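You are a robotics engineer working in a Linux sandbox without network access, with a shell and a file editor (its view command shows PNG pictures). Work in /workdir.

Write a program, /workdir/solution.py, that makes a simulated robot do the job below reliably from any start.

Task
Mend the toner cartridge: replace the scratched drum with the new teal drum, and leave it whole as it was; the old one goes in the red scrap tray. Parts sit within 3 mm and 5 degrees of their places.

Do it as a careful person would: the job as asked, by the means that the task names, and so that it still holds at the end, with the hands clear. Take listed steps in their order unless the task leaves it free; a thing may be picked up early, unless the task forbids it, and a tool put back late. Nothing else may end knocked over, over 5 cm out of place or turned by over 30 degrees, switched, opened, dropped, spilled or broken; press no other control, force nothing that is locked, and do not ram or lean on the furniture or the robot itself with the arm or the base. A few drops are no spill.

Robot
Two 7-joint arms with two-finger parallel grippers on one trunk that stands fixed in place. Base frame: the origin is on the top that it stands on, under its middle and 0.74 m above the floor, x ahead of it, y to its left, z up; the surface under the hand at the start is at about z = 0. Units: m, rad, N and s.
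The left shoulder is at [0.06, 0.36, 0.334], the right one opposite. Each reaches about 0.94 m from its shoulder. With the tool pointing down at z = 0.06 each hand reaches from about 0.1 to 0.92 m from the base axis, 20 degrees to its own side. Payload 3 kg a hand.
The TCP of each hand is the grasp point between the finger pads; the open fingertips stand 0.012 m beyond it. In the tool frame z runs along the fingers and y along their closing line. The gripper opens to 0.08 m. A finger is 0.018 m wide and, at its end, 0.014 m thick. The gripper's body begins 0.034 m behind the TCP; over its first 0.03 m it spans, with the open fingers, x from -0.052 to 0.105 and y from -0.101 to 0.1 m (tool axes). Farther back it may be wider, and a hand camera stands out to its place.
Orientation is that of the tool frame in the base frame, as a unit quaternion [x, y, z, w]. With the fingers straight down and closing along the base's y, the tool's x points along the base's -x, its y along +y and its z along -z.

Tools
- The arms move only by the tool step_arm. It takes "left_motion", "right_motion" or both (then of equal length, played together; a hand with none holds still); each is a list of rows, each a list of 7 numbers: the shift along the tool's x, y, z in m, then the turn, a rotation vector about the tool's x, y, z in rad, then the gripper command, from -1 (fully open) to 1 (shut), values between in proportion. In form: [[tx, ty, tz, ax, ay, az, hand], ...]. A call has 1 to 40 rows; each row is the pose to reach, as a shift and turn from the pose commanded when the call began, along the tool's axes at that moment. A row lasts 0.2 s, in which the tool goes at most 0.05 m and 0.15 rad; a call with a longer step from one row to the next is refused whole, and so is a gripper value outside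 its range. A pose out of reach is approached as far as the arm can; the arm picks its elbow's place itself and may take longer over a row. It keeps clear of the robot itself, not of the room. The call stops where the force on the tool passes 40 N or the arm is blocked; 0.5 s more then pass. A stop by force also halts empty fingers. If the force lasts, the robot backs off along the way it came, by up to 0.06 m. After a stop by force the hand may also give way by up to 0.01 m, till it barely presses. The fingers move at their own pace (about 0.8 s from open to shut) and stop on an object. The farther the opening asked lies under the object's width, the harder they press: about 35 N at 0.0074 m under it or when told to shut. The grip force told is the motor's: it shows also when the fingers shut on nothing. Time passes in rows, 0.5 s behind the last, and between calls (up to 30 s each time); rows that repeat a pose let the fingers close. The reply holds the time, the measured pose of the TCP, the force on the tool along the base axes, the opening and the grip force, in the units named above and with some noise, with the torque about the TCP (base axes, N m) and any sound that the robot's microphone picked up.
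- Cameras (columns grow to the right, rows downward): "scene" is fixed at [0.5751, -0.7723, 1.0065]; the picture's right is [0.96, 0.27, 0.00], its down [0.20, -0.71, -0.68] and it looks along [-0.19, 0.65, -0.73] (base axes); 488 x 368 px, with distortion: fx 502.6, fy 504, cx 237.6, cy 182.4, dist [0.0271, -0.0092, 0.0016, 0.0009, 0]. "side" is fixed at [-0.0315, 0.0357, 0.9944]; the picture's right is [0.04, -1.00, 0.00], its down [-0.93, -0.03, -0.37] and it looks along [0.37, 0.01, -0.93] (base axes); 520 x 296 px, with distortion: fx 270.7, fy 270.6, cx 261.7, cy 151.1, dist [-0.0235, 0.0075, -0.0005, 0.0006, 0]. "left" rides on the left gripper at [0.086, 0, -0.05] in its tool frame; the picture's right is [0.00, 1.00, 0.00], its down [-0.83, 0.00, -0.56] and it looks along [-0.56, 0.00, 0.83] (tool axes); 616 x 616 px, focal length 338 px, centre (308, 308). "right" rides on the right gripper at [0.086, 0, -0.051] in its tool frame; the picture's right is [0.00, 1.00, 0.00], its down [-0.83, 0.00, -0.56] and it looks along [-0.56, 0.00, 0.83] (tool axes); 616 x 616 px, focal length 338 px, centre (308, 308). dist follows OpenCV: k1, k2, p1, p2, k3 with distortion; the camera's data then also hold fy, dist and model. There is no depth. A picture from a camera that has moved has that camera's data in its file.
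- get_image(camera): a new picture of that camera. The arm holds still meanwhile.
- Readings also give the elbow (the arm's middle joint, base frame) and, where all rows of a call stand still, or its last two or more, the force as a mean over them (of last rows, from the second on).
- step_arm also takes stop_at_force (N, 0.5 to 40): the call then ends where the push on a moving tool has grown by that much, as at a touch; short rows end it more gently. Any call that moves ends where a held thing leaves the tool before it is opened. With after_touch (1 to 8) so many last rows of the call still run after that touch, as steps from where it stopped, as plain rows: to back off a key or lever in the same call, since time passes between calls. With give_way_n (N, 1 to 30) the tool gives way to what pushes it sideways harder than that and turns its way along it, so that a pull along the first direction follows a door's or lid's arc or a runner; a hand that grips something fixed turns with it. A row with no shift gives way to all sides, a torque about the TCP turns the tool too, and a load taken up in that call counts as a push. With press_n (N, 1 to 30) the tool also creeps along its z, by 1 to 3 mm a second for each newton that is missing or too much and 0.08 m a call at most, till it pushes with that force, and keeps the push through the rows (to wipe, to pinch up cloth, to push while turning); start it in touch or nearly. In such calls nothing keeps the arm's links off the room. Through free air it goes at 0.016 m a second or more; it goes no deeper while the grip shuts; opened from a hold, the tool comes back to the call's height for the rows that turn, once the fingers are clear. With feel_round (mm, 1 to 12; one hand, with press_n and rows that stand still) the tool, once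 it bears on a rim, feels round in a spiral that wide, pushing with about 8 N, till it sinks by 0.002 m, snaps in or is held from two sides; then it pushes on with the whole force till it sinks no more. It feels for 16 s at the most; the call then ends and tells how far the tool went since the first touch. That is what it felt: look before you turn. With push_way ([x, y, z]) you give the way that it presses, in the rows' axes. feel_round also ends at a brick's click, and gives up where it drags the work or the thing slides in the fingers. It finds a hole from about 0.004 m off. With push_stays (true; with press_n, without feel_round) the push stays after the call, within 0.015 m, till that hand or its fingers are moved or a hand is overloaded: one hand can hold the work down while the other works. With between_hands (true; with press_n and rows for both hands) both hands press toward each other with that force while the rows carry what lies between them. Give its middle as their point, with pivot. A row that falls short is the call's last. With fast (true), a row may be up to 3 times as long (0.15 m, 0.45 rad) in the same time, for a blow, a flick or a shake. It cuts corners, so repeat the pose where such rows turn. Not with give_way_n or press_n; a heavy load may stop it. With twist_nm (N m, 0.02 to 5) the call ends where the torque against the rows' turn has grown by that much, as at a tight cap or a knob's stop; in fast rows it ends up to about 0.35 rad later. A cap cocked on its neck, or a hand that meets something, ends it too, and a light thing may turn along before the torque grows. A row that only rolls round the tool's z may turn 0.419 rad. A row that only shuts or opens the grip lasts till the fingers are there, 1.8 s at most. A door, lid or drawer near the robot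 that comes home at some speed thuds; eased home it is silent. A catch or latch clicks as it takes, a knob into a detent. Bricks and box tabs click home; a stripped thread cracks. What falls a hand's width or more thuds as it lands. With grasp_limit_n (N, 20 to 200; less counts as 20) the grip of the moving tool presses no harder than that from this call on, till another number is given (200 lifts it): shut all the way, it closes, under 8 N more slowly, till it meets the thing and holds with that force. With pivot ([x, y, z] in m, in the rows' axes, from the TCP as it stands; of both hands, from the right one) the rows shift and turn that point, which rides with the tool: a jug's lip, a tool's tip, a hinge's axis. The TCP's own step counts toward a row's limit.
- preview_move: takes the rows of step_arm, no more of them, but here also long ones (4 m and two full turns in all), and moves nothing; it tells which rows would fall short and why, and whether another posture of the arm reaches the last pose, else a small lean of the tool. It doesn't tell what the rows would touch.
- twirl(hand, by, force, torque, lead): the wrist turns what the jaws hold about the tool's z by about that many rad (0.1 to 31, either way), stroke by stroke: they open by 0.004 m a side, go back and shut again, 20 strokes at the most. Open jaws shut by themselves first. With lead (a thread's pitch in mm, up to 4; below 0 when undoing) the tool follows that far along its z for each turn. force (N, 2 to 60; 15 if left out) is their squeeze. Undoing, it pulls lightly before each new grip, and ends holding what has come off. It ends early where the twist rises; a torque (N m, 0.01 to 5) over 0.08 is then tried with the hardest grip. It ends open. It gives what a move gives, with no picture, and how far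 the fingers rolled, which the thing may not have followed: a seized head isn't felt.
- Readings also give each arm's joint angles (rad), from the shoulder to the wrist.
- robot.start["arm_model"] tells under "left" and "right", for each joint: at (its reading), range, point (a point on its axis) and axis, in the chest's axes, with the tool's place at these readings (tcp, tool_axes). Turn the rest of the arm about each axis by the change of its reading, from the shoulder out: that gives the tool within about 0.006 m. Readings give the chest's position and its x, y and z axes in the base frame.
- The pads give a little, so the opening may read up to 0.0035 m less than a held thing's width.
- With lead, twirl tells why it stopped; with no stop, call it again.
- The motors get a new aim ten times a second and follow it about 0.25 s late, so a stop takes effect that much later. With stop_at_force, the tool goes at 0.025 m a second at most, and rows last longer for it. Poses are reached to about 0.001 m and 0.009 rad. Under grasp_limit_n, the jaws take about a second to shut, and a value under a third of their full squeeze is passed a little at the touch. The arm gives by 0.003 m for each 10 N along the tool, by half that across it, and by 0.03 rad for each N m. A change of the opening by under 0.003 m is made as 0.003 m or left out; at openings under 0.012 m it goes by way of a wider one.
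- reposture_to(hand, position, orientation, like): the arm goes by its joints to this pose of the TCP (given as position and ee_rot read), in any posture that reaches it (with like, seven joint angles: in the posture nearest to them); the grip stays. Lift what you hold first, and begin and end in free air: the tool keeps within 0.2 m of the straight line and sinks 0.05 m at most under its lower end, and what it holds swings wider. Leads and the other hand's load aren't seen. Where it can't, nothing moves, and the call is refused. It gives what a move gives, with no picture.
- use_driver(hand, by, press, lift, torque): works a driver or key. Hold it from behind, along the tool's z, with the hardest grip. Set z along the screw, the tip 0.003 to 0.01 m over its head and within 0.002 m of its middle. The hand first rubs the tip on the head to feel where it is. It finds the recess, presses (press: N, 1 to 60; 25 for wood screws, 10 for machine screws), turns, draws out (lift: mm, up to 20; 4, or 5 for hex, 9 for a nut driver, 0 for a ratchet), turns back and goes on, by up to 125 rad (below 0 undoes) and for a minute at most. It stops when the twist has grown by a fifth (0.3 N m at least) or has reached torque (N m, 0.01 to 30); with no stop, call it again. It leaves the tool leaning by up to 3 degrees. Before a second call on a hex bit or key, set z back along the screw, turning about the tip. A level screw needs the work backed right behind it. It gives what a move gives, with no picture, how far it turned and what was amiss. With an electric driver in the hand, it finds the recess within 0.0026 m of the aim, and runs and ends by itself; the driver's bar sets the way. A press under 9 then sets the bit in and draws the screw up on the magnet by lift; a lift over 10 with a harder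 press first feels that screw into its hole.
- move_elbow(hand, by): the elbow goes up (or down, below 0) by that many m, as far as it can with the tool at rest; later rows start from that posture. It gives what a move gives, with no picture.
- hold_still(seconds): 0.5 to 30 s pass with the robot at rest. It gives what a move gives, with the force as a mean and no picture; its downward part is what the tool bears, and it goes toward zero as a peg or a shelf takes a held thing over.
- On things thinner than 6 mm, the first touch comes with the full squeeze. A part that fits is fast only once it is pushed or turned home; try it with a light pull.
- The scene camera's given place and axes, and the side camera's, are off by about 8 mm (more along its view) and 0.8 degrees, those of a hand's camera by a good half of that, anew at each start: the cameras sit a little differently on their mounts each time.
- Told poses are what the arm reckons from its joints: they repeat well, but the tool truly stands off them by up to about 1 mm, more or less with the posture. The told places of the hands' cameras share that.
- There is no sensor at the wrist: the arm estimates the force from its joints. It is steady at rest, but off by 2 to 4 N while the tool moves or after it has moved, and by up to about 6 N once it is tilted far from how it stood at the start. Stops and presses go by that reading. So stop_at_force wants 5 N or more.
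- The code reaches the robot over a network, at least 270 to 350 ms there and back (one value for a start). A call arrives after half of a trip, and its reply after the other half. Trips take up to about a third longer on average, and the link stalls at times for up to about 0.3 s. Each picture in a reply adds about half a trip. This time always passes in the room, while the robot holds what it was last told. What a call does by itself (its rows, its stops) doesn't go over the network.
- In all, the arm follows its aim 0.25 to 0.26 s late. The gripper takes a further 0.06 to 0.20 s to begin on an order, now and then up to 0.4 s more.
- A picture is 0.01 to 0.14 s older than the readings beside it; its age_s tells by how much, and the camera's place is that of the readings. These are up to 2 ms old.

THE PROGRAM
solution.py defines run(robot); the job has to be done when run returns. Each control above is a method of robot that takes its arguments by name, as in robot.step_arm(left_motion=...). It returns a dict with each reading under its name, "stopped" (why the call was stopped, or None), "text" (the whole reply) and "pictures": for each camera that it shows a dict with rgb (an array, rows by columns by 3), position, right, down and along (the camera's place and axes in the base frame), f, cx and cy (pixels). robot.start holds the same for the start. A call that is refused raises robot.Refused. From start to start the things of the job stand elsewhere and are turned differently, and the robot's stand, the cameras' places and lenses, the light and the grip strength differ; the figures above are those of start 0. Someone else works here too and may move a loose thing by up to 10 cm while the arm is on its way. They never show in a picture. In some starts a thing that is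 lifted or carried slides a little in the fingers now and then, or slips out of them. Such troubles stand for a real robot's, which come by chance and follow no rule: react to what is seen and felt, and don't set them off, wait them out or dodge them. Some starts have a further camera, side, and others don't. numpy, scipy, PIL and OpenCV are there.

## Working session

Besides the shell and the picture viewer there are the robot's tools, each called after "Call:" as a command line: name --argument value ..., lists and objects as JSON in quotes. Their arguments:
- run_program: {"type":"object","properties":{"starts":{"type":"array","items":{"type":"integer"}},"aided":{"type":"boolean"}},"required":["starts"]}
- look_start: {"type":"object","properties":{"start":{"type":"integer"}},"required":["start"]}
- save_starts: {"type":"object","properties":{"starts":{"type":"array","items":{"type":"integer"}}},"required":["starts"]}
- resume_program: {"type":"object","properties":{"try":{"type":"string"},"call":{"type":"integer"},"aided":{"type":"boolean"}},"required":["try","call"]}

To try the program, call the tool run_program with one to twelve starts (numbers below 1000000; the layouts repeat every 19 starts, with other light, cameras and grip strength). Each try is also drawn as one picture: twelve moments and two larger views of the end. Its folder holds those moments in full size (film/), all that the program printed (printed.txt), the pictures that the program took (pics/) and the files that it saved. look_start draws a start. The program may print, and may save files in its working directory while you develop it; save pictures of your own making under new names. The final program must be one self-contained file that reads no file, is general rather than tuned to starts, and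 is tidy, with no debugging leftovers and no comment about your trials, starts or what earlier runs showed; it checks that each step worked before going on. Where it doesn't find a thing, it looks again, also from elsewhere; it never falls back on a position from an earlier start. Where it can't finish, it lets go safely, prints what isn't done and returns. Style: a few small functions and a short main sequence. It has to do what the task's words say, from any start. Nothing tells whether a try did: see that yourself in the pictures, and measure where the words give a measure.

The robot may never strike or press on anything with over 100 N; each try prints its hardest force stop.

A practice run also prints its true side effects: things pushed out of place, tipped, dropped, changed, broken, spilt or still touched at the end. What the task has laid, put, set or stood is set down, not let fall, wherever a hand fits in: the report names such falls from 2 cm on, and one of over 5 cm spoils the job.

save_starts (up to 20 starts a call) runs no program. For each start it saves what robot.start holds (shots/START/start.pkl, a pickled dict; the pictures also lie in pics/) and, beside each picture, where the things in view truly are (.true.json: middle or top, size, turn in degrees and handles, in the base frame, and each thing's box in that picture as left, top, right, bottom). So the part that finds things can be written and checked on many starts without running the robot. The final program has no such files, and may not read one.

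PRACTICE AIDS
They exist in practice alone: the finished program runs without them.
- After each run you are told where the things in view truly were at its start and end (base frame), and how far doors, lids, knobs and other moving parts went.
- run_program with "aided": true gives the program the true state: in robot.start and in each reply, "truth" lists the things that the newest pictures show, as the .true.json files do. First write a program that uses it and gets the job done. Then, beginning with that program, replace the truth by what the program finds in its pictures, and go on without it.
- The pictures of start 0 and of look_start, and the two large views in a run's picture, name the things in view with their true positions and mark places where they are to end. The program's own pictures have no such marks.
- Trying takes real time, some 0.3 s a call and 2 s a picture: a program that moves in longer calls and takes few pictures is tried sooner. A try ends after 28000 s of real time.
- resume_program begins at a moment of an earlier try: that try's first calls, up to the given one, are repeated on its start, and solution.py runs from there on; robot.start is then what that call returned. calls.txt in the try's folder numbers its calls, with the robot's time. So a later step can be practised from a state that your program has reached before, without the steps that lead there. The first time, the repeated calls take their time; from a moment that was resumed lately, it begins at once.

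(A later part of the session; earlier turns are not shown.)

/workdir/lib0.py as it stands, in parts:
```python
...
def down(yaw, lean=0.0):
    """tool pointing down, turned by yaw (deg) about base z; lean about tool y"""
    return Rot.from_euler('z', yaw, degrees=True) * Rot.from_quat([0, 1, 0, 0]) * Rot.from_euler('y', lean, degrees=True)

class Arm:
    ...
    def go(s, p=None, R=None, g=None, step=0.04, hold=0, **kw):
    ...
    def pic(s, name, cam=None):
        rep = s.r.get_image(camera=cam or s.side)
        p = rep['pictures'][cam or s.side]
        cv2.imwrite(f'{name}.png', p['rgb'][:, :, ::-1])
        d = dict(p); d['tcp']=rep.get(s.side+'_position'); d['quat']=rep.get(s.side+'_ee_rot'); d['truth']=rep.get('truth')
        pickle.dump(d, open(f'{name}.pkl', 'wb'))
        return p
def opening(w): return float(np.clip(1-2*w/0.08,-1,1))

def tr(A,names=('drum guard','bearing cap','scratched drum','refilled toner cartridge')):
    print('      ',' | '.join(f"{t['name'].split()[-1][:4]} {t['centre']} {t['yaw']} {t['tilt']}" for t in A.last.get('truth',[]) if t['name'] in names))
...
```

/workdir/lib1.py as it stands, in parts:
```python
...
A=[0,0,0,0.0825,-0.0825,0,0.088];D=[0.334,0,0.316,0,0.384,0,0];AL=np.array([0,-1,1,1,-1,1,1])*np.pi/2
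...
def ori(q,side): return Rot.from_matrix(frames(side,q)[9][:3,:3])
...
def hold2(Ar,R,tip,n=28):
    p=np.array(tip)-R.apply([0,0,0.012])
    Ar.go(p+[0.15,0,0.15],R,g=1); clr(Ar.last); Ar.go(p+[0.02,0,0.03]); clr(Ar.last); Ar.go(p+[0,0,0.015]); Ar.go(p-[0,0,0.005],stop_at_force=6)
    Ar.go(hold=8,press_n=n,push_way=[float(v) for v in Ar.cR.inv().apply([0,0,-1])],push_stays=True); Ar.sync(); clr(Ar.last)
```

View /workdir/view/m.png

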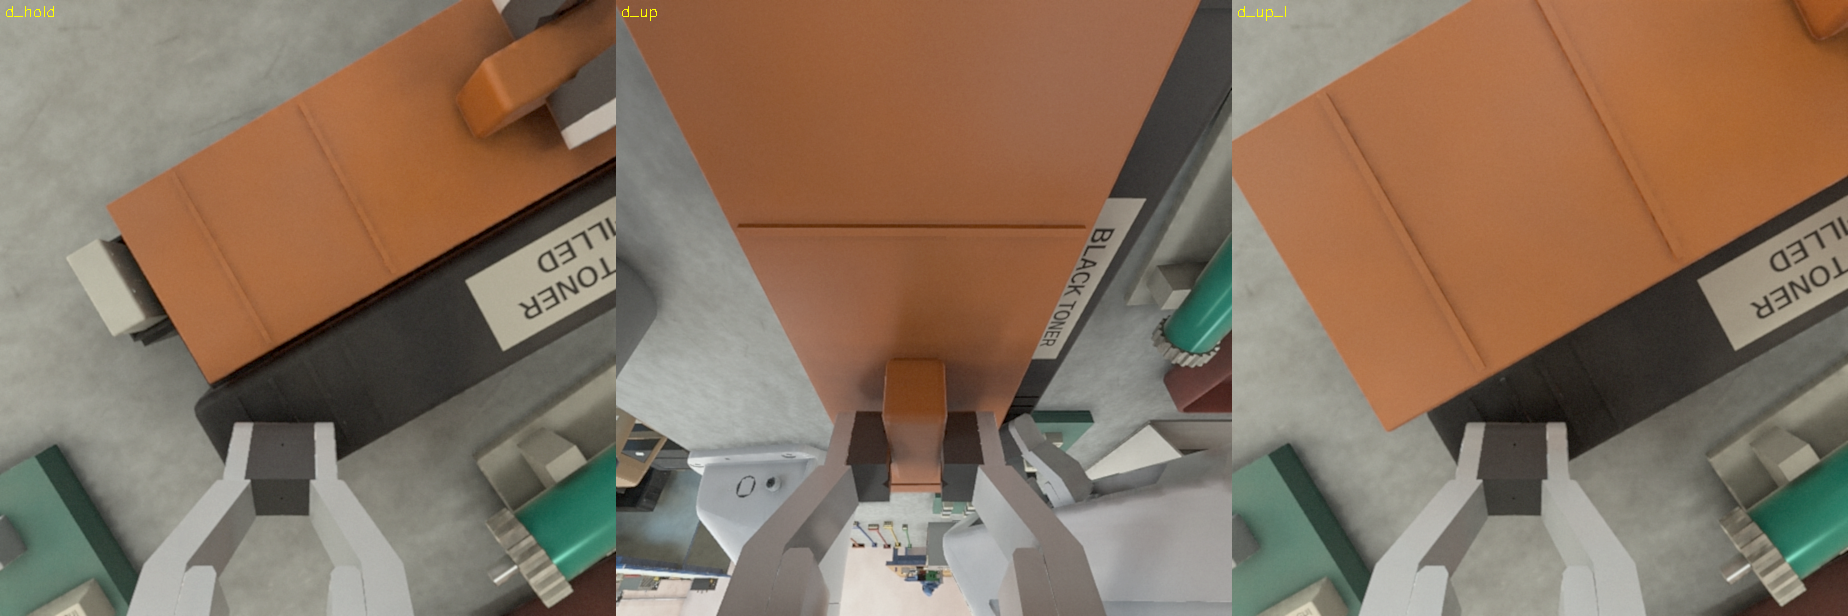

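```bash
cd /workdir; cat runs/010_start0/calls.txt; tail -30 runs/010_start0/printed.txt | cut -c1-330; ls runs/010_start0 runs/003* runs/005* ; cat geo.py; cat mont.py
```

```text
1 1.4 s step_arm
2 2.7 s step_arm
3 6.2 s step_arm
4 9.7 s step_arm
5 13.3 s step_arm
6 14.9 s step_arm
7 17.0 s step_arm
8 18.5 s step_arm
9 18.9 s get_image
10 21.6 s step_arm
11 23.7 s step_arm
12 25.6 s step_arm
13 26.8 s step_arm
14 28.5 s step_arm
15 31.2 s step_arm
16 31.5 s get_image
17 33.2 s step_arm
18 34.8 s step_arm
19 36.2 s step_arm
20 37.8 s step_arm
21 39.2 s step_arm
22 40.7 s step_arm
23 42.2 s step_arm
24 43.7 s step_arm
25 44.9 s step_arm
26 45.2 s get_image
27 45.9 s get_image
left go [ 0.2604 -0.0731  0.0753] -> [ 0.261  -0.0733  0.0757] F [ 0.6 -0.1  2.7] open 0.0 gf 27.5 rot err [-0.    -0.002 -0.003] stopped None []
left go [ 0.2604 -0.0731  0.0553] -> [ 0.2607 -0.0738  0.0653] F [-0.3 -2.4  3.9] open 0.0 gf 27.6 rot err [-0.001 -0.002 -0.001] stopped stopped in row 1 (left hand): the force on the tool changed by as much as was asked; the commanded pose now lies on the row's line, as far along as the tool got []
left go [ 0.2607 -0.0738  0.0653] -> [ 0.2607 -0.0738  0.0651] F [-5.   5.7 28.8] open 0.0 gf 27.2 rot err [-0.001  0.002 -0.   ] stopped None []
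   clearance 0.027 [0.571, 0.56, 0.482, 2.107, 0.019, 1.009, 0.515] [1.196, 0.274, 0.047, 2.464, -0.161, 0.66, -3.328]
right go [0.203 0.04  0.075] -> [0.2027 0.0394 0.0728] F [ 0.8  0.4 -4.8] open 0.0133 gf 35.2 rot err [-0.003 -0.002  0.   ] stopped None []
       cap [0.194, 0.172, 0.046] -90.0 0 | cap [0.194, -0.094, 0.046] -90.0 0 | guar [0.203, 0.039, 0.057] -90.0 0 | drum [0.193, 0.039, 0.034] -90.0 15 | cart [0.222, 0.039, 0.025] -90.0 0
       other [-4.1, 4.3, 28.2] [0.8, 0.4, -4.8]
right go [0.203 0.04  0.077] -> [0.2025 0.0404 0.0767] F [ 0.6  0.4 -0.8] open 0.0133 gf 34.1 rot err [-0.003 -0.002  0.   ] stopped None ['heard: pop']
       cap [0.194, 0.172, 0.046] -90.0 0 | cap [0.194, -0.094, 0.046] -90.0 0 | guar [0.203, 0.04, 0.06] -90.0 0 | drum [0.193, 0.039, 0.034] -90.0 15 | cart [0.222, 0.039, 0.025] -90.0 0
       other [-4.2, 4.2, 28.0] [0.6, 0.4, -0.8]
right go [0.203 0.04  0.079] -> [0.2025 0.0404 0.0785] F [ 0.4 -0.2 -1.3] open 0.0133 gf 34.5 rot err [-0.003 -0.002  0.   ] stopped None []
       cap [0.194, 0.172, 0.046] -90.0 0 | cap [0.194, -0.094, 0.046] -90.0 0 | guar [0.203, 0.04, 0.062] -90.0 0 | drum [0.193, 0.039, 0.034] -90.0 15 | cart [0.222, 0.039, 0.025] -90.0 0
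       other [-4.2, 4.2, 28.0] [0.4, -0.2, -1.3]
right go [0.203 0.04  0.081] -> [0.2025 0.0403 0.0801] F [ 0.4  0.1 -2. ] open 0.0133 gf 35.2 rot err [-0.003 -0.002  0.   ] stopped None []
       cap [0.194, 0.172, 0.046] -90.0 0 | cap [0.194, -0.094, 0.046] -90.0 0 | guar [0.203, 0.04, 0.064] -90.0 0 | drum [0.193, 0.039, 0.034] -90.0 15 | cart [0.222, 0.039, 0.025] -90.0 0
       other [-4.2, 4.1, 28.2] [0.4, 0.1, -2.0]
right go [0.203 0.04  0.083] -> [0.2023 0.0402 0.0826] F [ 0.3 -0.1 -2.1] open 0.0133 gf 35.1 rot err [-0.003 -0.002  0.   ] stopped None []
       cap [0.194, 0.172, 0.046] -90.0 0 | cap [0.194, -0.094, 0.046] -90.0 0 | guar [0.203, 0.04, 0.066] -90.0 0 | drum [0.193, 0.039, 0.034] -90.0 15 | cart [0.222, 0.039, 0.025] -90.0 0
       other [-4.2, 4.1, 28.1] [0.3, -0.1, -2.1]
right go [0.203 0.04  0.085] -> [0.2023 0.0404 0.0842] F [ 0.2  0.2 -2.8] open 0.0133 gf 35.2 rot err [-0.003 -0.002  0.   ] stopped None []
       cap [0.194, 0.172, 0.046] -90.0 0 | cap [0.194, -0.094, 0.046] -90.0 0 | guar [0.202, 0.04, 0.068] -90.0 0 | drum [0.193, 0.039, 0.034] -90.0 15 | cart [0.222, 0.039, 0.025] -90.0 0
       other [-4.1, 4.2, 28.0] [0.2, 0.2, -2.8]
right go [0.203 0.04  0.087] -> [0.2025 0.0403 0.0861] F [ 0.   0.8 -2.5] open 0.0133 gf 34.8 rot err [-0.003 -0.002  0.   ] stopped None []
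       cap [0.194, 0.172, 0.046] -90.0 0 | cap [0.194, -0.094, 0.046] -90.0 0 | guar [0.202, 0.04, 0.07] -90.0 0 | drum [0.193, 0.039, 0.034] -90.0 15 | cart [0.222, 0.039, 0.025] -90.0 0
       other [-4.1, 4.2, 28.0] [0.0, 0.8, -2.5]
right go [0.203 0.04  0.089] -> [0.2022 0.0402 0.0879] F [-0.1  0.7 -1.8] open 0.0133 gf 35.2 rot err [-0.003 -0.002  0.   ] stopped None []
       cap [0.194, 0.172, 0.046] -90.0 0 | cap [0.194, -0.094, 0.046] -90.0 0 | guar [0.202, 0.04, 0.072] -90.0 0 | drum [0.193, 0.039, 0.034] -90.0 15 | cart [0.222, 0.039, 0.025] -90.0 0
       other [-4.1, 4.1, 28.1] [-0.1, 0.7, -1.8]
right go [0.203 0.04  0.109] -> [0.2026 0.0403 0.1084] F [-0.3  0.3 -1.7] open 0.0133 gf 34.7 rot err [-0.003 -0.002  0.   ] stopped None []
       cap [0.194, 0.173, 0.046] -90.0 0 | cap [0.194, -0.093, 0.046] -90.0 0 | guar [0.203, 0.04, 0.057] -90.0 0 | drum [0.193, 0.04, 0.034] -90.0 15 | cart [0.222, 0.04, 0.025] -90.0 0
runs/003_start0:
a_cap1.pkl
a_cap1.png
a_cap2.pkl
a_cap2.png
a_drum1.pkl
a_drum1.png
a_drum2.pkl
a_drum2.png
a_guard.pkl
a_guard.png
a_leaf0.pkl
a_leaf0.png
a_leaf1.pkl
a_leaf1.png
a_m90.pkl
a_m90.png
a_p90.pkl
a_p90.png
calls.txt
film
film.png
pics
printed.txt
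solution.py

runs/005_start0:
b_grip.pkl
b_grip.png
b_over.pkl
b_over.png
b_pre.pkl
b_pre.png
b_up0.pkl
b_up0.png
b_up1.pkl
b_up1.png
calls.txt
film
film.png
pics
printed.txt
solution.py

runs/010_start0:
calls.txt
d_grip.pkl
d_grip.png
d_hold.pkl
d_hold.png
d_up.pkl
d_up.png
d_up_l.pkl
d_up_l.png
film
film.png
pics
printed.txt
solution.py
import numpy as np, cv2, pickle
def proj(p,X):
    X=np.atleast_2d(X)-np.array(p['position']); c=np.stack([X@p['right'],X@p['down'],X@p['along']],1)
    x,y=c[:,0]/c[:,2],c[:,1]/c[:,2]
    if 'dist' in p:
        k1,k2,p1,p2,k3=p['dist']; r=x*x+y*y; k=1+k1*r+k2*r*r+k3*r**3
        x,y=x*k+2*p1*x*y+p2*(r+2*x*x),y*k+p1*(r+2*y*y)+2*p2*x*y
    return np.stack([p['cx']+p['f']*x,p['cy']+p.get('fy',p['f'])*y],1)
def ray(p,u,v):
    d=np.array(p['right'])*(u-p['cx'])/p['f']+np.array(p['down'])*(v-p['cy'])/p.get('fy',p['f'])+np.array(p['along']); return d/np.linalg.norm(d)
def onz(p,u,v,z):
    d=ray(p,u,v); return np.array(p['position'])+d*(z-p['position'][2])/d[2]
def tri(obs):
    A=np.zeros((3,3));b=np.zeros(3)
    for p,u,v in obs:
        d=ray(p,u,v);M=np.eye(3)-np.outer(d,d);A+=M;b+=M@p['position']
    return np.linalg.solve(A,b)
def shot(i,c): return pickle.load(open(f'shots/{i}/start.pkl','rb'))['pictures'][c]
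def ld(f): return pickle.load(open(f+'.pkl','rb'))
def ortho(p,x0,x1,y0,y1,z,res):
    xs=np.arange(x0,x1,res); ys=np.arange(y1,y0,-res); X,Y=np.meshgrid(xs,ys)
    uv=proj(p,np.stack([X.ravel(),Y.ravel(),np.full(X.size,z)],1)).reshape(*X.shape,2).astype(np.float32)-0.5
    return cv2.remap(p['rgb'],uv[...,0],uv[...,1],cv2.INTER_CUBIC)
import sys,cv2,numpy as np
out,cols=sys.argv[1],int(sys.argv[2]); ims=[]
for a in sys.argv[3:]:
    p=a.split(':'); im=cv2.imread(p[0])
    if len(p)>1 and p[1]:
        x0,y0,x1,y1=map(int,p[1].split(',')); im=im[y0:y1,x0:x1]
    if len(p)>2 and p[2]=='r': im=im[::-1,::-1]
    S=int(__import__('os').environ.get('S',616))
    k=S/max(im.shape[:2]); im=cv2.resize(im,None,fx=k,fy=k,interpolation=cv2.INTER_CUBIC if k>1 else cv2.INTER_AREA)
    g=float(__import__('os').environ.get('G',0.7))
    im=(255*(im/255.)**g).astype(np.uint8)
    cv2.putText(im,p[0].split('/')[-1][:-4],(4,16),0,0.5,(0,255,255),1); ims.append(im)
H=max(i.shape[0] for i in ims);W=max(i.shape[1] for i in ims)
ims=[cv2.copyMakeBorder(i,0,H-i.shape[0],0,W-i.shape[1],0) for i in ims]
while len(ims)%cols: ims.append(ims[0]*0)
cv2.imwrite(out,np.vstack([np.hstack(ims[r:r+cols]) for r in range(0,len(ims),cols)]))
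```

View /workdir/runs/010_start0/film.png

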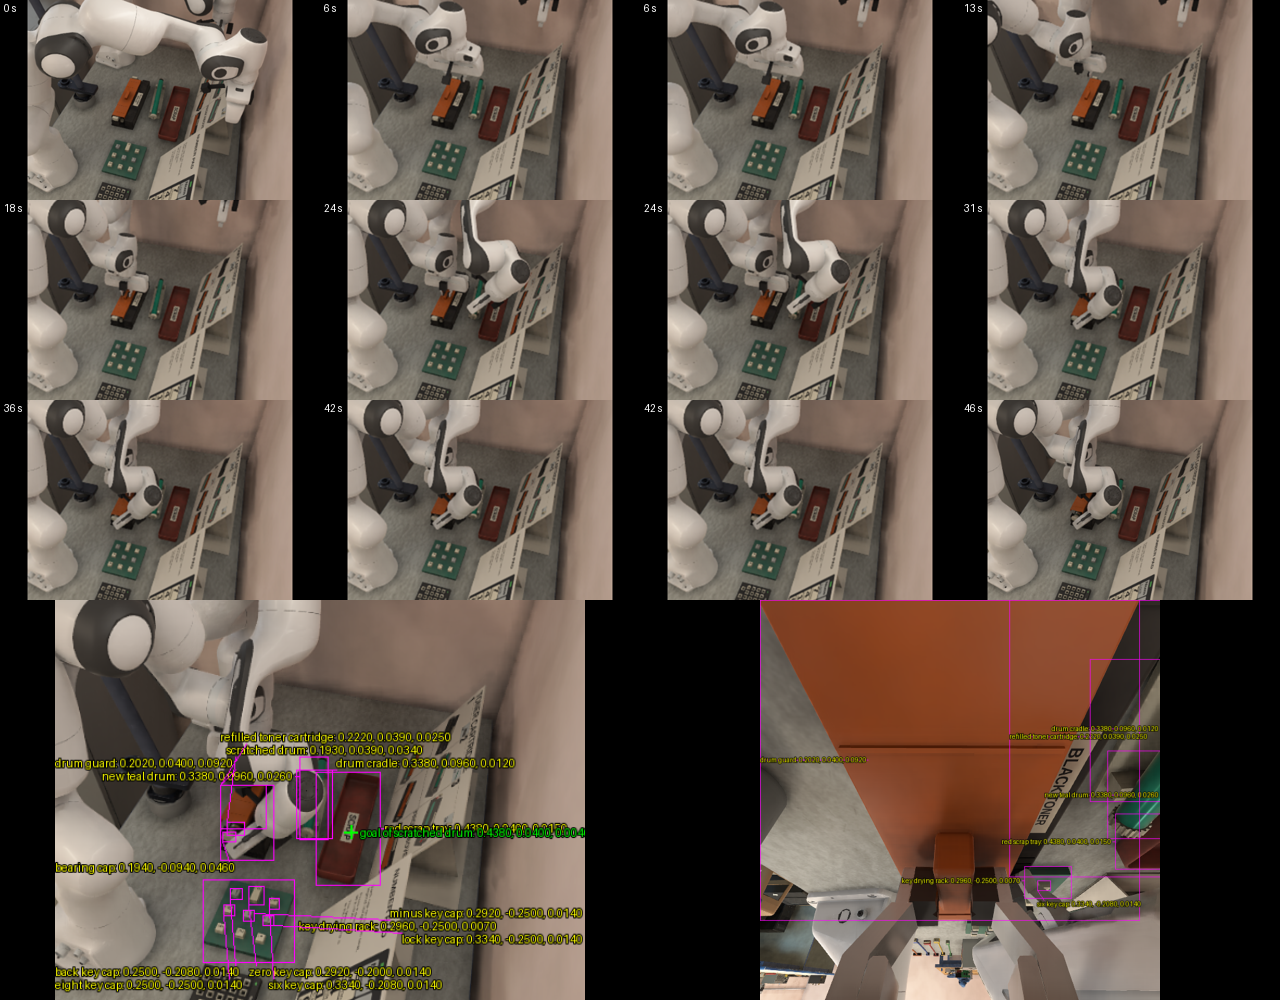

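```bash
cd /workdir; cat > ex7.py <<'E'
def run(robot):
    L = Arm(robot, 'left'); R = Arm(robot, 'right')
    import io,contextlib
    def q(f,*a,**k):
        with contextlib.redirect_stdout(io.StringIO()): return f(*a,**k)
    for k in range(10):
        rep=q(R.go,R.cp+[0,0,0.0006],hold=3); print(round(R.cp[2],4),R.p,R.F,rep['left_force'],'pop' in rep['text'])
    q(R.go,R.cp+[0,0,0.04])
    q(L.go,L.cp+[0.02,0,0.03]); q(L.go,L.cp+[0.15,0,0.15]); q(L.go,[0.46,0.25,0.36]); q(L.go,[0.45,0.45,0.36],down(0))
    q(R.go,[0.438,0.04,0.12]); R.go([0.438,0.04,0.05]); R.go([0.438,0.04,0.02],stop_at_force=6); R.pic('e_set'); q(R.go,g=opening(0.04)); q(R.go,R.cp+[0,0,0.12]); tr(R)
    q(R.go,[0.2,0.1,0.17],down(270,0)); R.pic('e_l270'); q(R.go,[0.2,-0.02,0.17]); R.pic('e_m270'); q(R.go,[0.2,-0.1,0.11]); R.pic('e_r270')
    q(R.go,[0.26,-0.08,0.14],down(180,0)); R.pic('e_r180'); q(R.go,[0.26,0.16,0.14]); R.pic('e_l180')
    q(R.go,[0.2,0.17,0.11],down(90)); R.pic('e_l90');  q(R.go,[0.2,0.0,0.17]); R.pic('e_m90'); tr(R)
E
cat lib0.py lib1.py ex7.py > solution.py
```

```text
(no output)
```

Call:
resume_program --try "runs/010_start0" --call 16 --aided true

```text
start 0: the program ran to its end; ended at 94 s after 35 calls; force stops 0; side effects: none; picture: runs/011_start0/film.png
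truly, at the start (base frame, m): new teal drum middle [0.338, 0.096, 0.026], turned -84.0 degrees; bearing cap middle [0.198, 0.173, 0.046], turned -90.0 degrees; bearing cap middle [0.198, -0.093, 0.046], turned -90.0 degrees; drum guard middle [0.207, 0.04, 0.057], turned -90.0 degrees; scratched drum middle [0.198, 0.04, 0.034], turned -90.0 degrees; tray top [0.438, 0.04, 0.004], turned -90.0 degrees; cartridge leaflet middle [0.611, 0.096, 0.133], turned -92.0 degrees; key chart middle [0.529, -0.41, 0.133], turned -90.0 degrees; red scrap tray middle [0.438, 0.04, 0.015], turned -90.0 degrees; drum cradle middle [0.338, 0.096, 0.012], turned -84.0 degrees; six key cap middle [0.334, -0.208, 0.014], turned -90.0 degrees; lock key cap middle [0.334, -0.25, 0.014], turned -90.0 degrees
truly, at the end (base frame, m): new teal drum middle [0.338, 0.096, 0.026], turned -84.0 degrees; bearing cap middle [0.194, 0.172, 0.046], turned -90.0 degrees; bearing cap middle [0.194, -0.094, 0.046], turned -90.0 degrees; drum guard middle [0.439, 0.04, 0.019], turned -90.0 degrees; scratched drum middle [0.194, 0.039, 0.034], turned -90.0 degrees; tray top [0.438, 0.04, 0.004], turned -90.0 degrees; refilled toner cartridge middle [0.223, 0.039, 0.025], turned -90.0 degrees; drum cradle middle [0.338, 0.096, 0.012], turned -84.0 degrees; back key cap middle [0.25, -0.208, 0.014], turned -90.0 degrees; zero key cap middle [0.292, -0.2, 0.014], turned -90.0 degrees; six key cap middle [0.334, -0.208, 0.014], turned -90.0 degrees; red scrap tray middle [0.438, 0.04, 0.015], turned -90.0 degrees; eight key cap middle [0.25, -0.25, 0.014], turned -90.0 degrees; minus key cap middle [0.292, -0.25, 0.014], turned -90.0 degrees; key drying rack middle [0.296, -0.25, 0.007], turned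 -90.0 degrees; lock key cap middle [0.334, -0.25, 0.014], turned -90.0 degrees
0.0733 [0.203  0.0397 0.0729] [ 0.5  1.  -0.8] [-5.0, 3.9, 28.9] False
0.0739 [0.2029 0.0397 0.0728] [ 1.3 -1.3 -1.5] [-5.0, 3.7, 28.4] False
0.0745 [0.2024 0.0398 0.0755] [ 0.1 -0.6  0.3] [-5.0, 3.7, 28.5] True
0.0751 [0.2024 0.0397 0.0751] [-0.6  0.3  0.2] [-4.9, 3.6, 28.4] False
0.0757 [0.2026 0.0397 0.0762] [-0.7  0.7 -0.5] [-5.1, 3.7, 28.4] False
0.0763 [0.2026 0.0397 0.077 ] [-0.7  0.8 -0.4] [-4.9, 3.7, 28.4] False
0.0769 [0.2025 0.0398 0.077 ] [-0.7  0.8 -0.3] [-5.0, 3.6, 28.4] False
0.0775 [0.2025 0.0397 0.0776] [-0.8  0.6 -0.2] [-4.8, 3.6, 28.2] False
0.0781 [0.2026 0.0396 0.0786] [-0.7  0.6 -0.4] [-4.9, 3.5, 28.4] False
0.0787 [0.2027 0.0398 0.0795] [-0.5  0.3 -0.2] [-5.0, 3.4, 28.3] False
right go [0.438 0.04  0.05 ] -> [0.4382 0.0404 0.0497] F [-0.1 -0.1  0.1] open 0.0133 gf 34.7 rot err [0. 0. 0.] stopped None []
right go [0.438 0.04  0.02 ] -> [0.4385 0.0398 0.0349] F [-0.6  1.2  2. ] open 0.0133 gf 34.9 rot err [0. 0. 0.] stopped stopped in row 1 (right hand): the force on the tool changed by as much as was asked; the commanded pose now lies on the row's line, as far along as the tool got []
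       cap [0.194, 0.172, 0.046] -90.0 0 | cap [0.194, -0.094, 0.046] -90.0 0 | guar [0.439, 0.04, 0.019] -90.0 0 | drum [0.194, 0.039, 0.034] -90.0 15 | cart [0.223, 0.039, 0.025] -90.0 0
       cap [0.194, 0.172, 0.046] -90.0 0 | cap [0.194, -0.094, 0.046] -90.0 0 | guar [0.439, 0.04, 0.019] -90.0 0 | drum [0.194, 0.039, 0.034] -90.0 15 | cart [0.223, 0.039, 0.025] -90.0 0
```

```bash
cd /workdir; d=runs/011_start0; python3 mont.py view/m.png 3 $d/e_l270.png $d/e_m270.png $d/e_r270.png $d/e_r180.png $d/e_l180.png $d/e_l90.png
```

```text
(no output)
```

View /workdir/view/m.png

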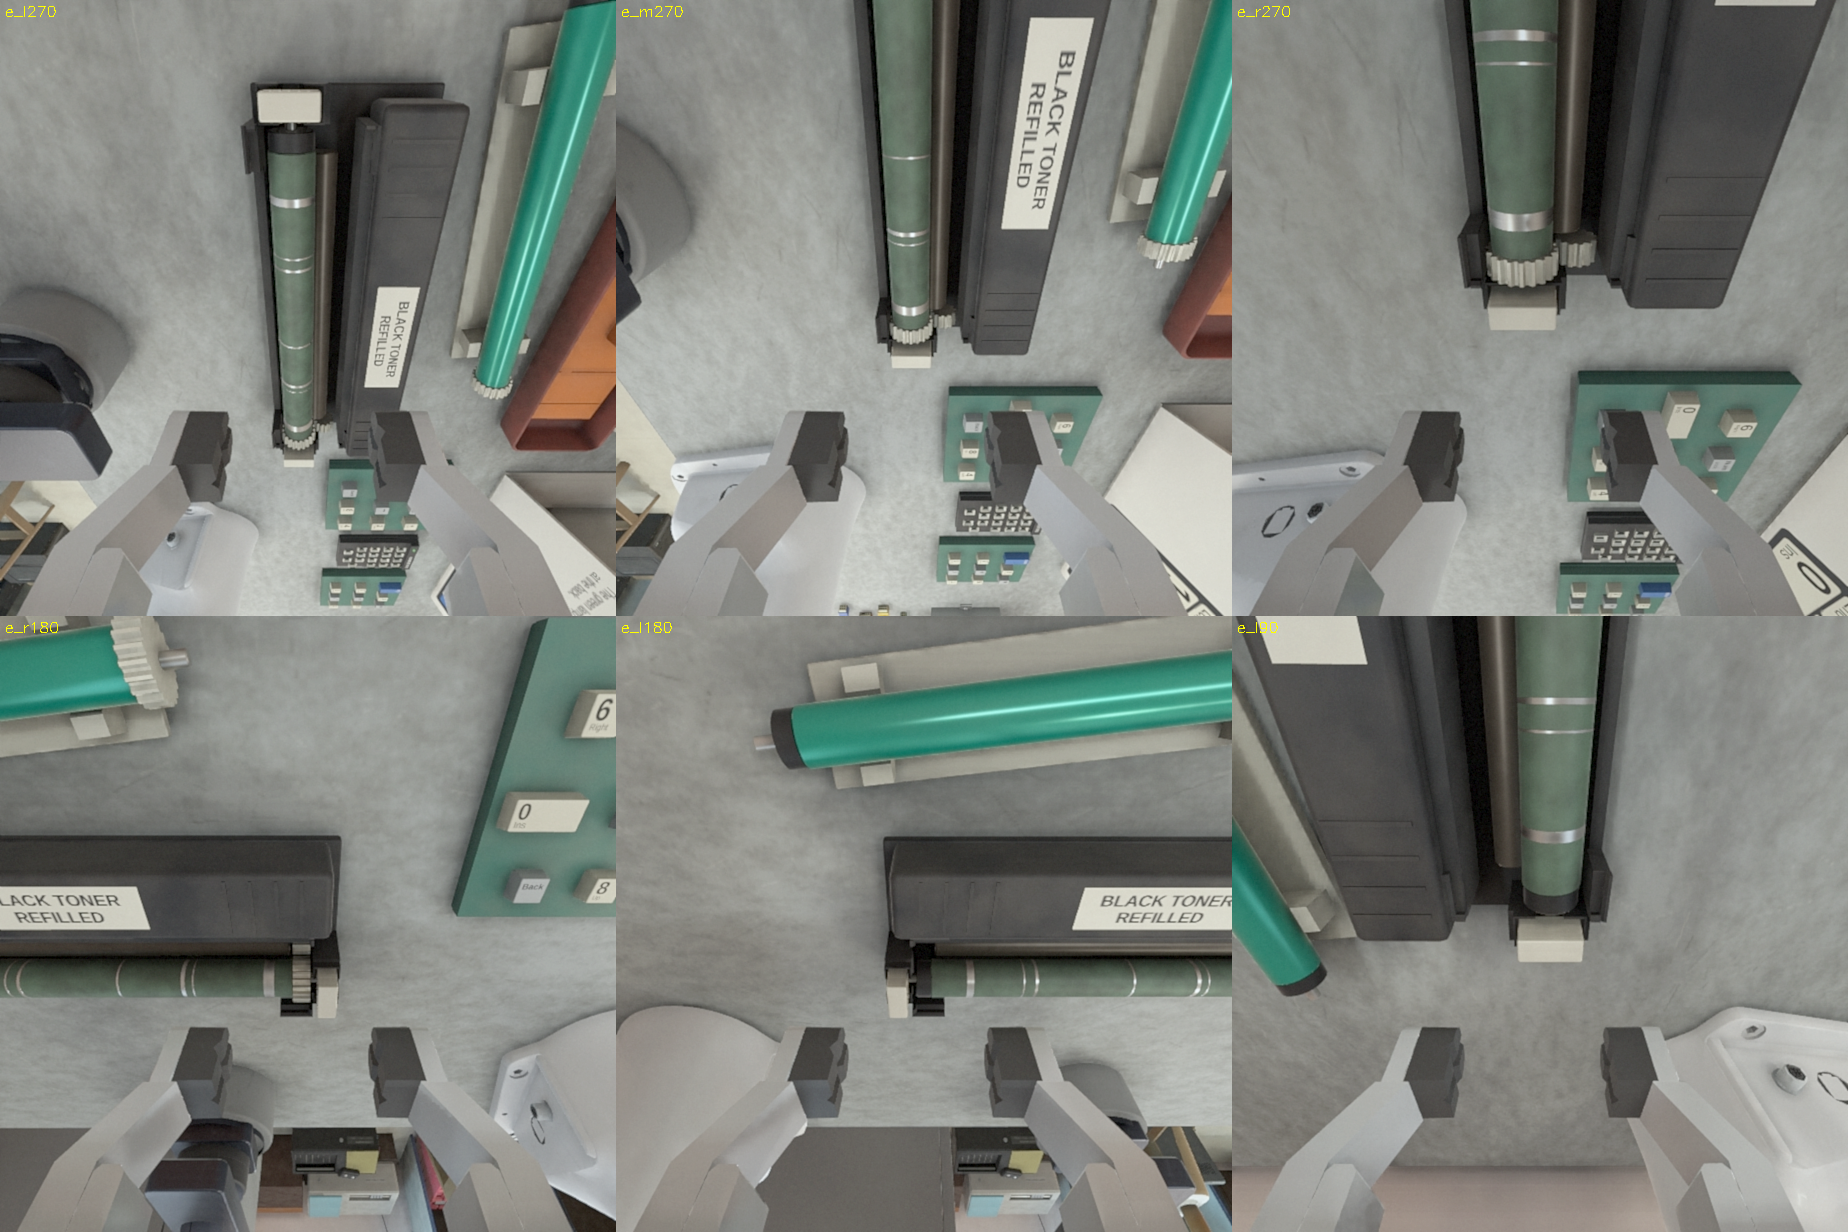

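```bash
cd /workdir; d=runs/011_start0; G=0.5 python3 mont.py view/m.png 3 $d/e_l270.png:220,50,400,230 $d/e_r270.png:210,170,410,370 $d/e_l90.png:230,190,410,370 $d/e_r180.png:240,300,360,420 $d/e_l180.png:250,300,370,420 $d/e_m90.png
```

```text
(no output)
```

View /workdir/view/m.png

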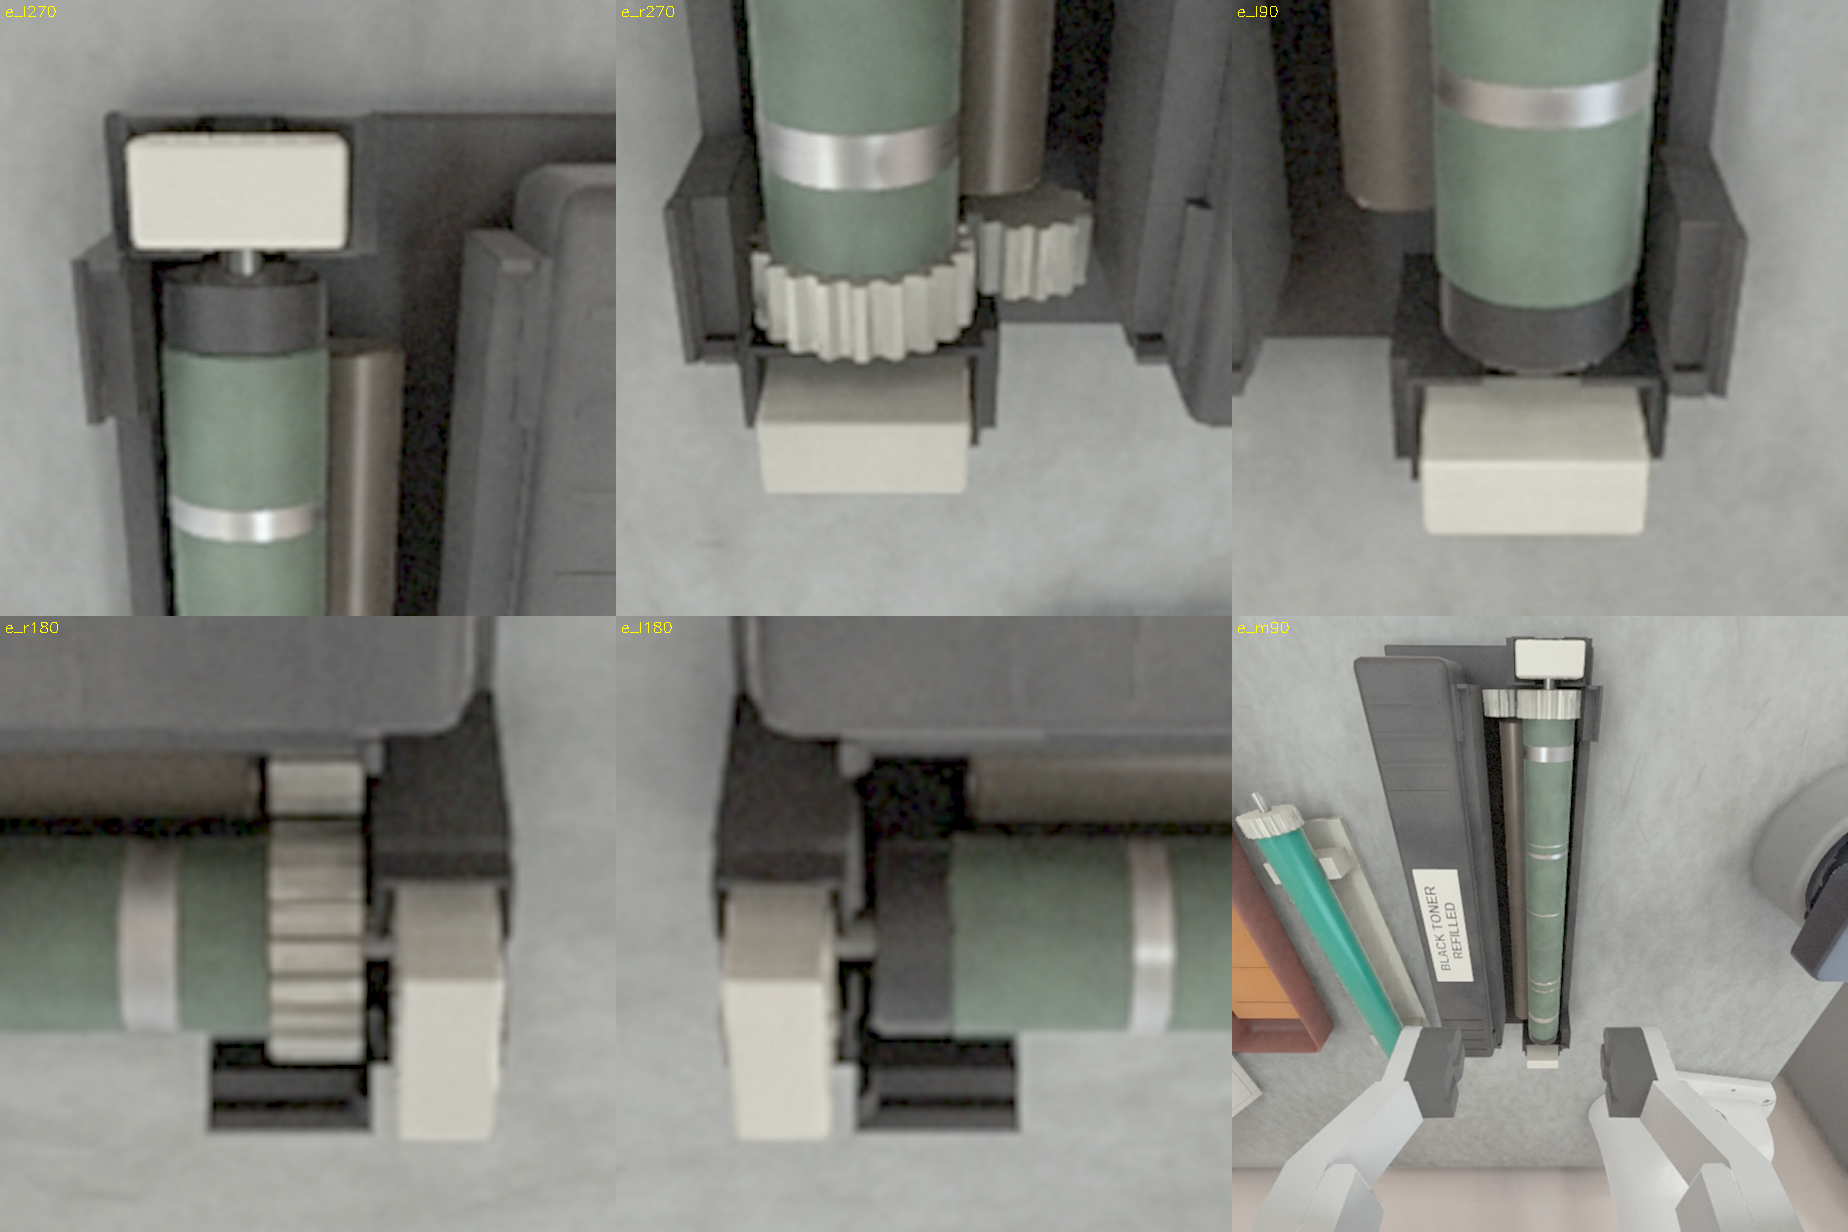

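```bash
cd /workdir; cat >> lib1.py <<'E'
import io,contextlib
def q(f,*a,**k):
    with contextlib.redirect_stdout(io.StringIO()): return f(*a,**k)
def snd(rep): return [l for l in rep['text'].split('\n') if 'heard' in l]
def truth(A,name): return [t for t in A.last.get('truth',[]) if t['name']==name]
E
cat > ex8.py <<'E'
def run(robot):
    L = Arm(robot, 'left'); R = Arm(robot, 'right')
    q(R.go,[0.194,0.172,0.1],down(90),g=opening(0.04)); q(R.go,[0.194,0.172,0.07]); R.go([0.194,0.172,0.058],stop_at_force=6); R.go(g=1); R.pic('f_grip')
    for k in range(10):
        rep=q(R.go,R.cp+[0,0,0.0008],hold=3); print(round(R.cp[2],4),R.p,R.F,R.opening,snd(rep)); tr(R,('bearing cap','refilled toner cartridge'))
    R.go(R.cp+[0,0,0.012]); R.pic('f_up'); tr(R)
E
cat lib0.py lib1.py ex8.py > solution.py
```

```text
(no output)
```

Call:
resume_program --try "runs/011_start0" --call 51 --aided true

```text
start 0: the program ran to its end; ended at 120 s after 17 calls; force stops 0; side effects: tc bearing1 is still touched; picture: runs/012_start0/film.png
truly, at the start (base frame, m): new teal drum middle [0.338, 0.096, 0.026], turned -84.0 degrees; bearing cap middle [0.198, 0.173, 0.046], turned -90.0 degrees; bearing cap middle [0.198, -0.093, 0.046], turned -90.0 degrees; drum guard middle [0.207, 0.04, 0.057], turned -90.0 degrees; scratched drum middle [0.198, 0.04, 0.034], turned -90.0 degrees; tray top [0.438, 0.04, 0.004], turned -90.0 degrees; cartridge leaflet middle [0.611, 0.096, 0.133], turned -92.0 degrees; key chart middle [0.529, -0.41, 0.133], turned -90.0 degrees; red scrap tray middle [0.438, 0.04, 0.015], turned -90.0 degrees; drum cradle middle [0.338, 0.096, 0.012], turned -84.0 degrees; six key cap middle [0.334, -0.208, 0.014], turned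 -90.0 degrees; lock key cap middle [0.334, -0.25, 0.014], turned -90.0 degrees
truly, at the end (base frame, m): new teal drum middle [0.338, 0.096, 0.026], turned -84.0 degrees; bearing cap middle [0.194, 0.173, 0.064], turned -90.0 degrees; bearing cap middle [0.194, -0.093, 0.047], turned -90.0 degrees; drum guard middle [0.439, 0.04, 0.019], turned -90.0 degrees; scratched drum middle [0.194, 0.041, 0.043], turned -90.0 degrees; tray top [0.438, 0.04, 0.004], turned -90.0 degrees; refilled toner cartridge middle [0.223, 0.041, 0.034], turned -90.0 degrees; drum cradle middle [0.338, 0.096, 0.012], turned -84.0 degrees; red scrap tray middle [0.438, 0.04, 0.015], turned -90.0 degrees; back key cap middle [0.25, -0.208, 0.014], turned -90.0 degrees; zero key cap middle [0.292, -0.2, 0.014], turned -90.0 degrees; six key cap middle [0.334, -0.208, 0.014], turned -90.0 degrees; cartridge leaflet middle [0.611, 0.096, 0.133], turned -92.0 degrees; eight key cap middle [0.25, -0.25, 0.014], turned -90.0 degrees; minus key cap middle [0.292, -0.25, 0.014], turned -90.0 degrees; key drying rack middle [0.296, -0.25, 0.007], turned -90.0 degrees
right go [0.194 0.172 0.058] -> [0.1935 0.1723 0.0582] F [-0.2 -0.1  2.5] open 0.0405 gf 0.0 rot err [-0.003  0.003  0.003] stopped None []
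right go [0.194 0.172 0.058] -> [0.1936 0.1727 0.0582] F [0.1 0.4 4.2] open 0.0251 gf 34.8 rot err [-0.001  0.001  0.006] stopped None []
0.0588 [0.1936 0.1727 0.0582] [0.  0.1 1.6] 0.0251 []
       cap [0.194, 0.173, 0.046] -90.0 0 | cap [0.194, -0.093, 0.046] -90.0 0 | cart [0.223, 0.04, 0.025] -90.0 0
0.0596 [0.1937 0.1726 0.0583] [ 0.  -0.1 -1.4] 0.0251 []
       cap [0.194, 0.172, 0.047] -90.0 0 | cap [0.194, -0.094, 0.046] -90.0 0 | cart [0.223, 0.039, 0.025] -90.0 0
0.0604 [0.1939 0.1724 0.0594] [ 0.2 -0.4 -2.2] 0.0251 []
       cap [0.194, 0.172, 0.048] -90.0 0 | cap [0.194, -0.094, 0.046] -90.0 0 | cart [0.223, 0.039, 0.026] -90.0 0
0.0612 [0.1939 0.1724 0.0594] [ 0.1 -0.4 -2.2] 0.0251 []
       cap [0.194, 0.172, 0.048] -90.0 0 | cap [0.194, -0.094, 0.046] -90.0 0 | cart [0.223, 0.04, 0.026] -90.0 0
0.062 [0.1938 0.1725 0.0604] [-0.2  0.  -2.9] 0.0251 []
       cap [0.194, 0.172, 0.049] -90.0 0 | cap [0.194, -0.094, 0.047] -90.0 0 | cart [0.223, 0.04, 0.026] -90.0 0
0.0628 [0.1936 0.1724 0.0614] [-0.3  0.2 -3.4] 0.0251 []
       cap [0.194, 0.172, 0.05] -90.0 1 | cap [0.194, -0.094, 0.047] -90.0 1 | cart [0.223, 0.04, 0.027] -90.0 1
0.0636 [0.1935 0.1724 0.0626] [-0.6  0.1 -3.9] 0.0251 []
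       cap [0.194, 0.172, 0.051] -90.0 1 | cap [0.194, -0.094, 0.047] -90.0 1 | cart [0.223, 0.04, 0.027] -90.0 1
0.0644 [0.1935 0.1724 0.0626] [-0.7  0.2 -4. ] 0.0251 []
       cap [0.194, 0.172, 0.051] -90.0 1 | cap [0.194, -0.094, 0.047] -90.0 1 | cart [0.223, 0.04, 0.027] -90.0 1
0.0652 [0.1936 0.1726 0.0636] [ 0.3 -0.5 -4.6] 0.0251 []
       cap [0.194, 0.173, 0.051] -90.0 1 | cap [0.194, -0.093, 0.047] -90.0 1 | cart [0.223, 0.04, 0.028] -90.0 1
0.066 [0.1936 0.1727 0.0646] [-0.2 -0.3 -4. ] 0.0251 []
       cap [0.193, 0.173, 0.052] -90.0 1 | cap [0.194, -0.093, 0.047] -90.0 1 | cart [0.222, 0.04, 0.028] -90.0 1
right go [0.194 0.172 0.078] -> [0.1944 0.1723 0.0766] F [-0.4 -0.3 -3.5] open 0.0251 gf 34.7 rot err [-0.003 -0.003  0.006] stopped None []
       cap [0.194, 0.173, 0.064] -90.0 3 | cap [0.194, -0.093, 0.047] -90.0 4 | guar [0.439, 0.04, 0.019] -90.0 0 | drum [0.194, 0.041, 0.043] -90.0 15 | cart [0.223, 0.041, 0.034] -90.0 4
```

```bash
cd /workdir; cat opt2.py | head -70; cat > ex9.py <<'E'
def run(robot):
    L = Arm(robot, 'left'); R = Arm(robot, 'right')
    q(R.go,[0.2,0.05,0.17],down(180),g=opening(0.04));q(R.go,[0.194,0.172,0.12],down(270,-10)); q(R.go,[0.194,0.172,0.07]); R.go([0.194,0.172,0.058],stop_at_force=6); R.go(g=1); R.pic('g_grip')
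    RL=ori([0.4,0.36,0.48,2.47,0.24,0.85,0.16],'left')
    q(L.go,[0.48,0.2,0.33],g=1)
    hold2(L,RL,[0.251,0.04,0.05]); L.pic('g_hold')
    for k in range(8):
        rep=q(R.go,R.cp+[0,0,0.0008],hold=3); print(round(R.cp[2],4),R.p,R.F,R.opening,snd(rep))
    R.go(R.cp+[0,0,0.02]); R.pic('g_up'); tr(R); L.pic('g_up_l')
E
cat lib0.py lib1.py ex9.py > solution.py
```

```text
from opt import *
import sys
def solve(X,Y,puller,pp,hx,hy,q0,maxlean=20,holdlean=50,want=0.04,axis=0):
    def f(q):
        TL,TR,c=both(q[:7],q[7:],X,Y); TP,TH=(TL,TR) if puller=='left' else (TR,TL)
        tip=TH[:3,3]+TH[:3,2]*0.012-[X,Y,0]
        lp=np.degrees(np.arccos(np.clip(-TP[2,2],-1,1)));lh=np.degrees(np.arccos(np.clip(-TH[2,2],-1,1)))
        return np.r_[(TP[:3,3]-[X,Y,0]-pp)*300,TP[[1-axis,2],1]*50,(tip-[hx,np.clip(tip[1],*hy),0.05])*300,max(0,lp-maxlean),max(0,lh-holdlean),np.maximum(0,want-c)*60,TP[:2,2]*0.5,TH[:2,2]*0.2,q[[2,9]]*0.2,q[[4,11]]*0.03]
    lo=np.tile([-1,-0.6,-0.7,0.3,-1.1,0.12,-3.5],2);hi=np.tile([2.2,1.2,0.7,2.97,1.1,2.5,1.95],2)
    r=least_squares(f,np.clip(q0,lo+1e-3,hi-1e-3),bounds=(lo,hi),max_nfev=80)
    return r.x,r.cost
def search(X,Y,*a,n=10,show=2,**k):
    rng=np.random.default_rng(0);out=[]
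    for i in range(n):
        q0=np.r_[[1,0.1,0,2.7,0,0.6,-0.8],[1,0.2,0,2.5,0,0.4,-0.8]]+rng.normal(size=14)*np.tile([.2,.1,.2,.1,.4,.2,1.8],2)
        out.append(solve(X,Y,*a,q0,**k))
    out.sort(key=lambda t:t[1]);last=None
    for q,c in out:
        if last is not None and abs(q-last).max()<0.3: continue
        last=q;TL,TR,cl=both(q[:7],q[7:],X,Y);TH=TL if a[0]=='right' else TR
        print(f' cost {c:.2f} clr {cl.min():.3f} y {TH[1,3]+TH[1,2]*0.012-Y:.3f} L',q[:7],desc(TL),'R',q[7:],desc(TR));show-=1
        if not show:break
if __name__=='__main__':
  for X,Y in[(0.198,0.04),(0.098,0.09),(0.198,0.14)]:
    print(X,Y,'guard R x');search(X,Y,'right',GU,0.055,(-0.11,0.11))
    print(X,Y,'guard R y');search(X,Y,'right',GU,0.055,(-0.11,0.11),axis=1)
    print(X,Y,'guard L x');search(X,Y,'left',GU,0.055,(-0.11,0.11),show=1)
    print(X,Y,'capL');search(X,Y,'right',CL,0.05,(0,0.11),show=1)
    print(X,Y,'capR');search(X,Y,'right',CR,0.05,(-0.11,0),show=1)
```

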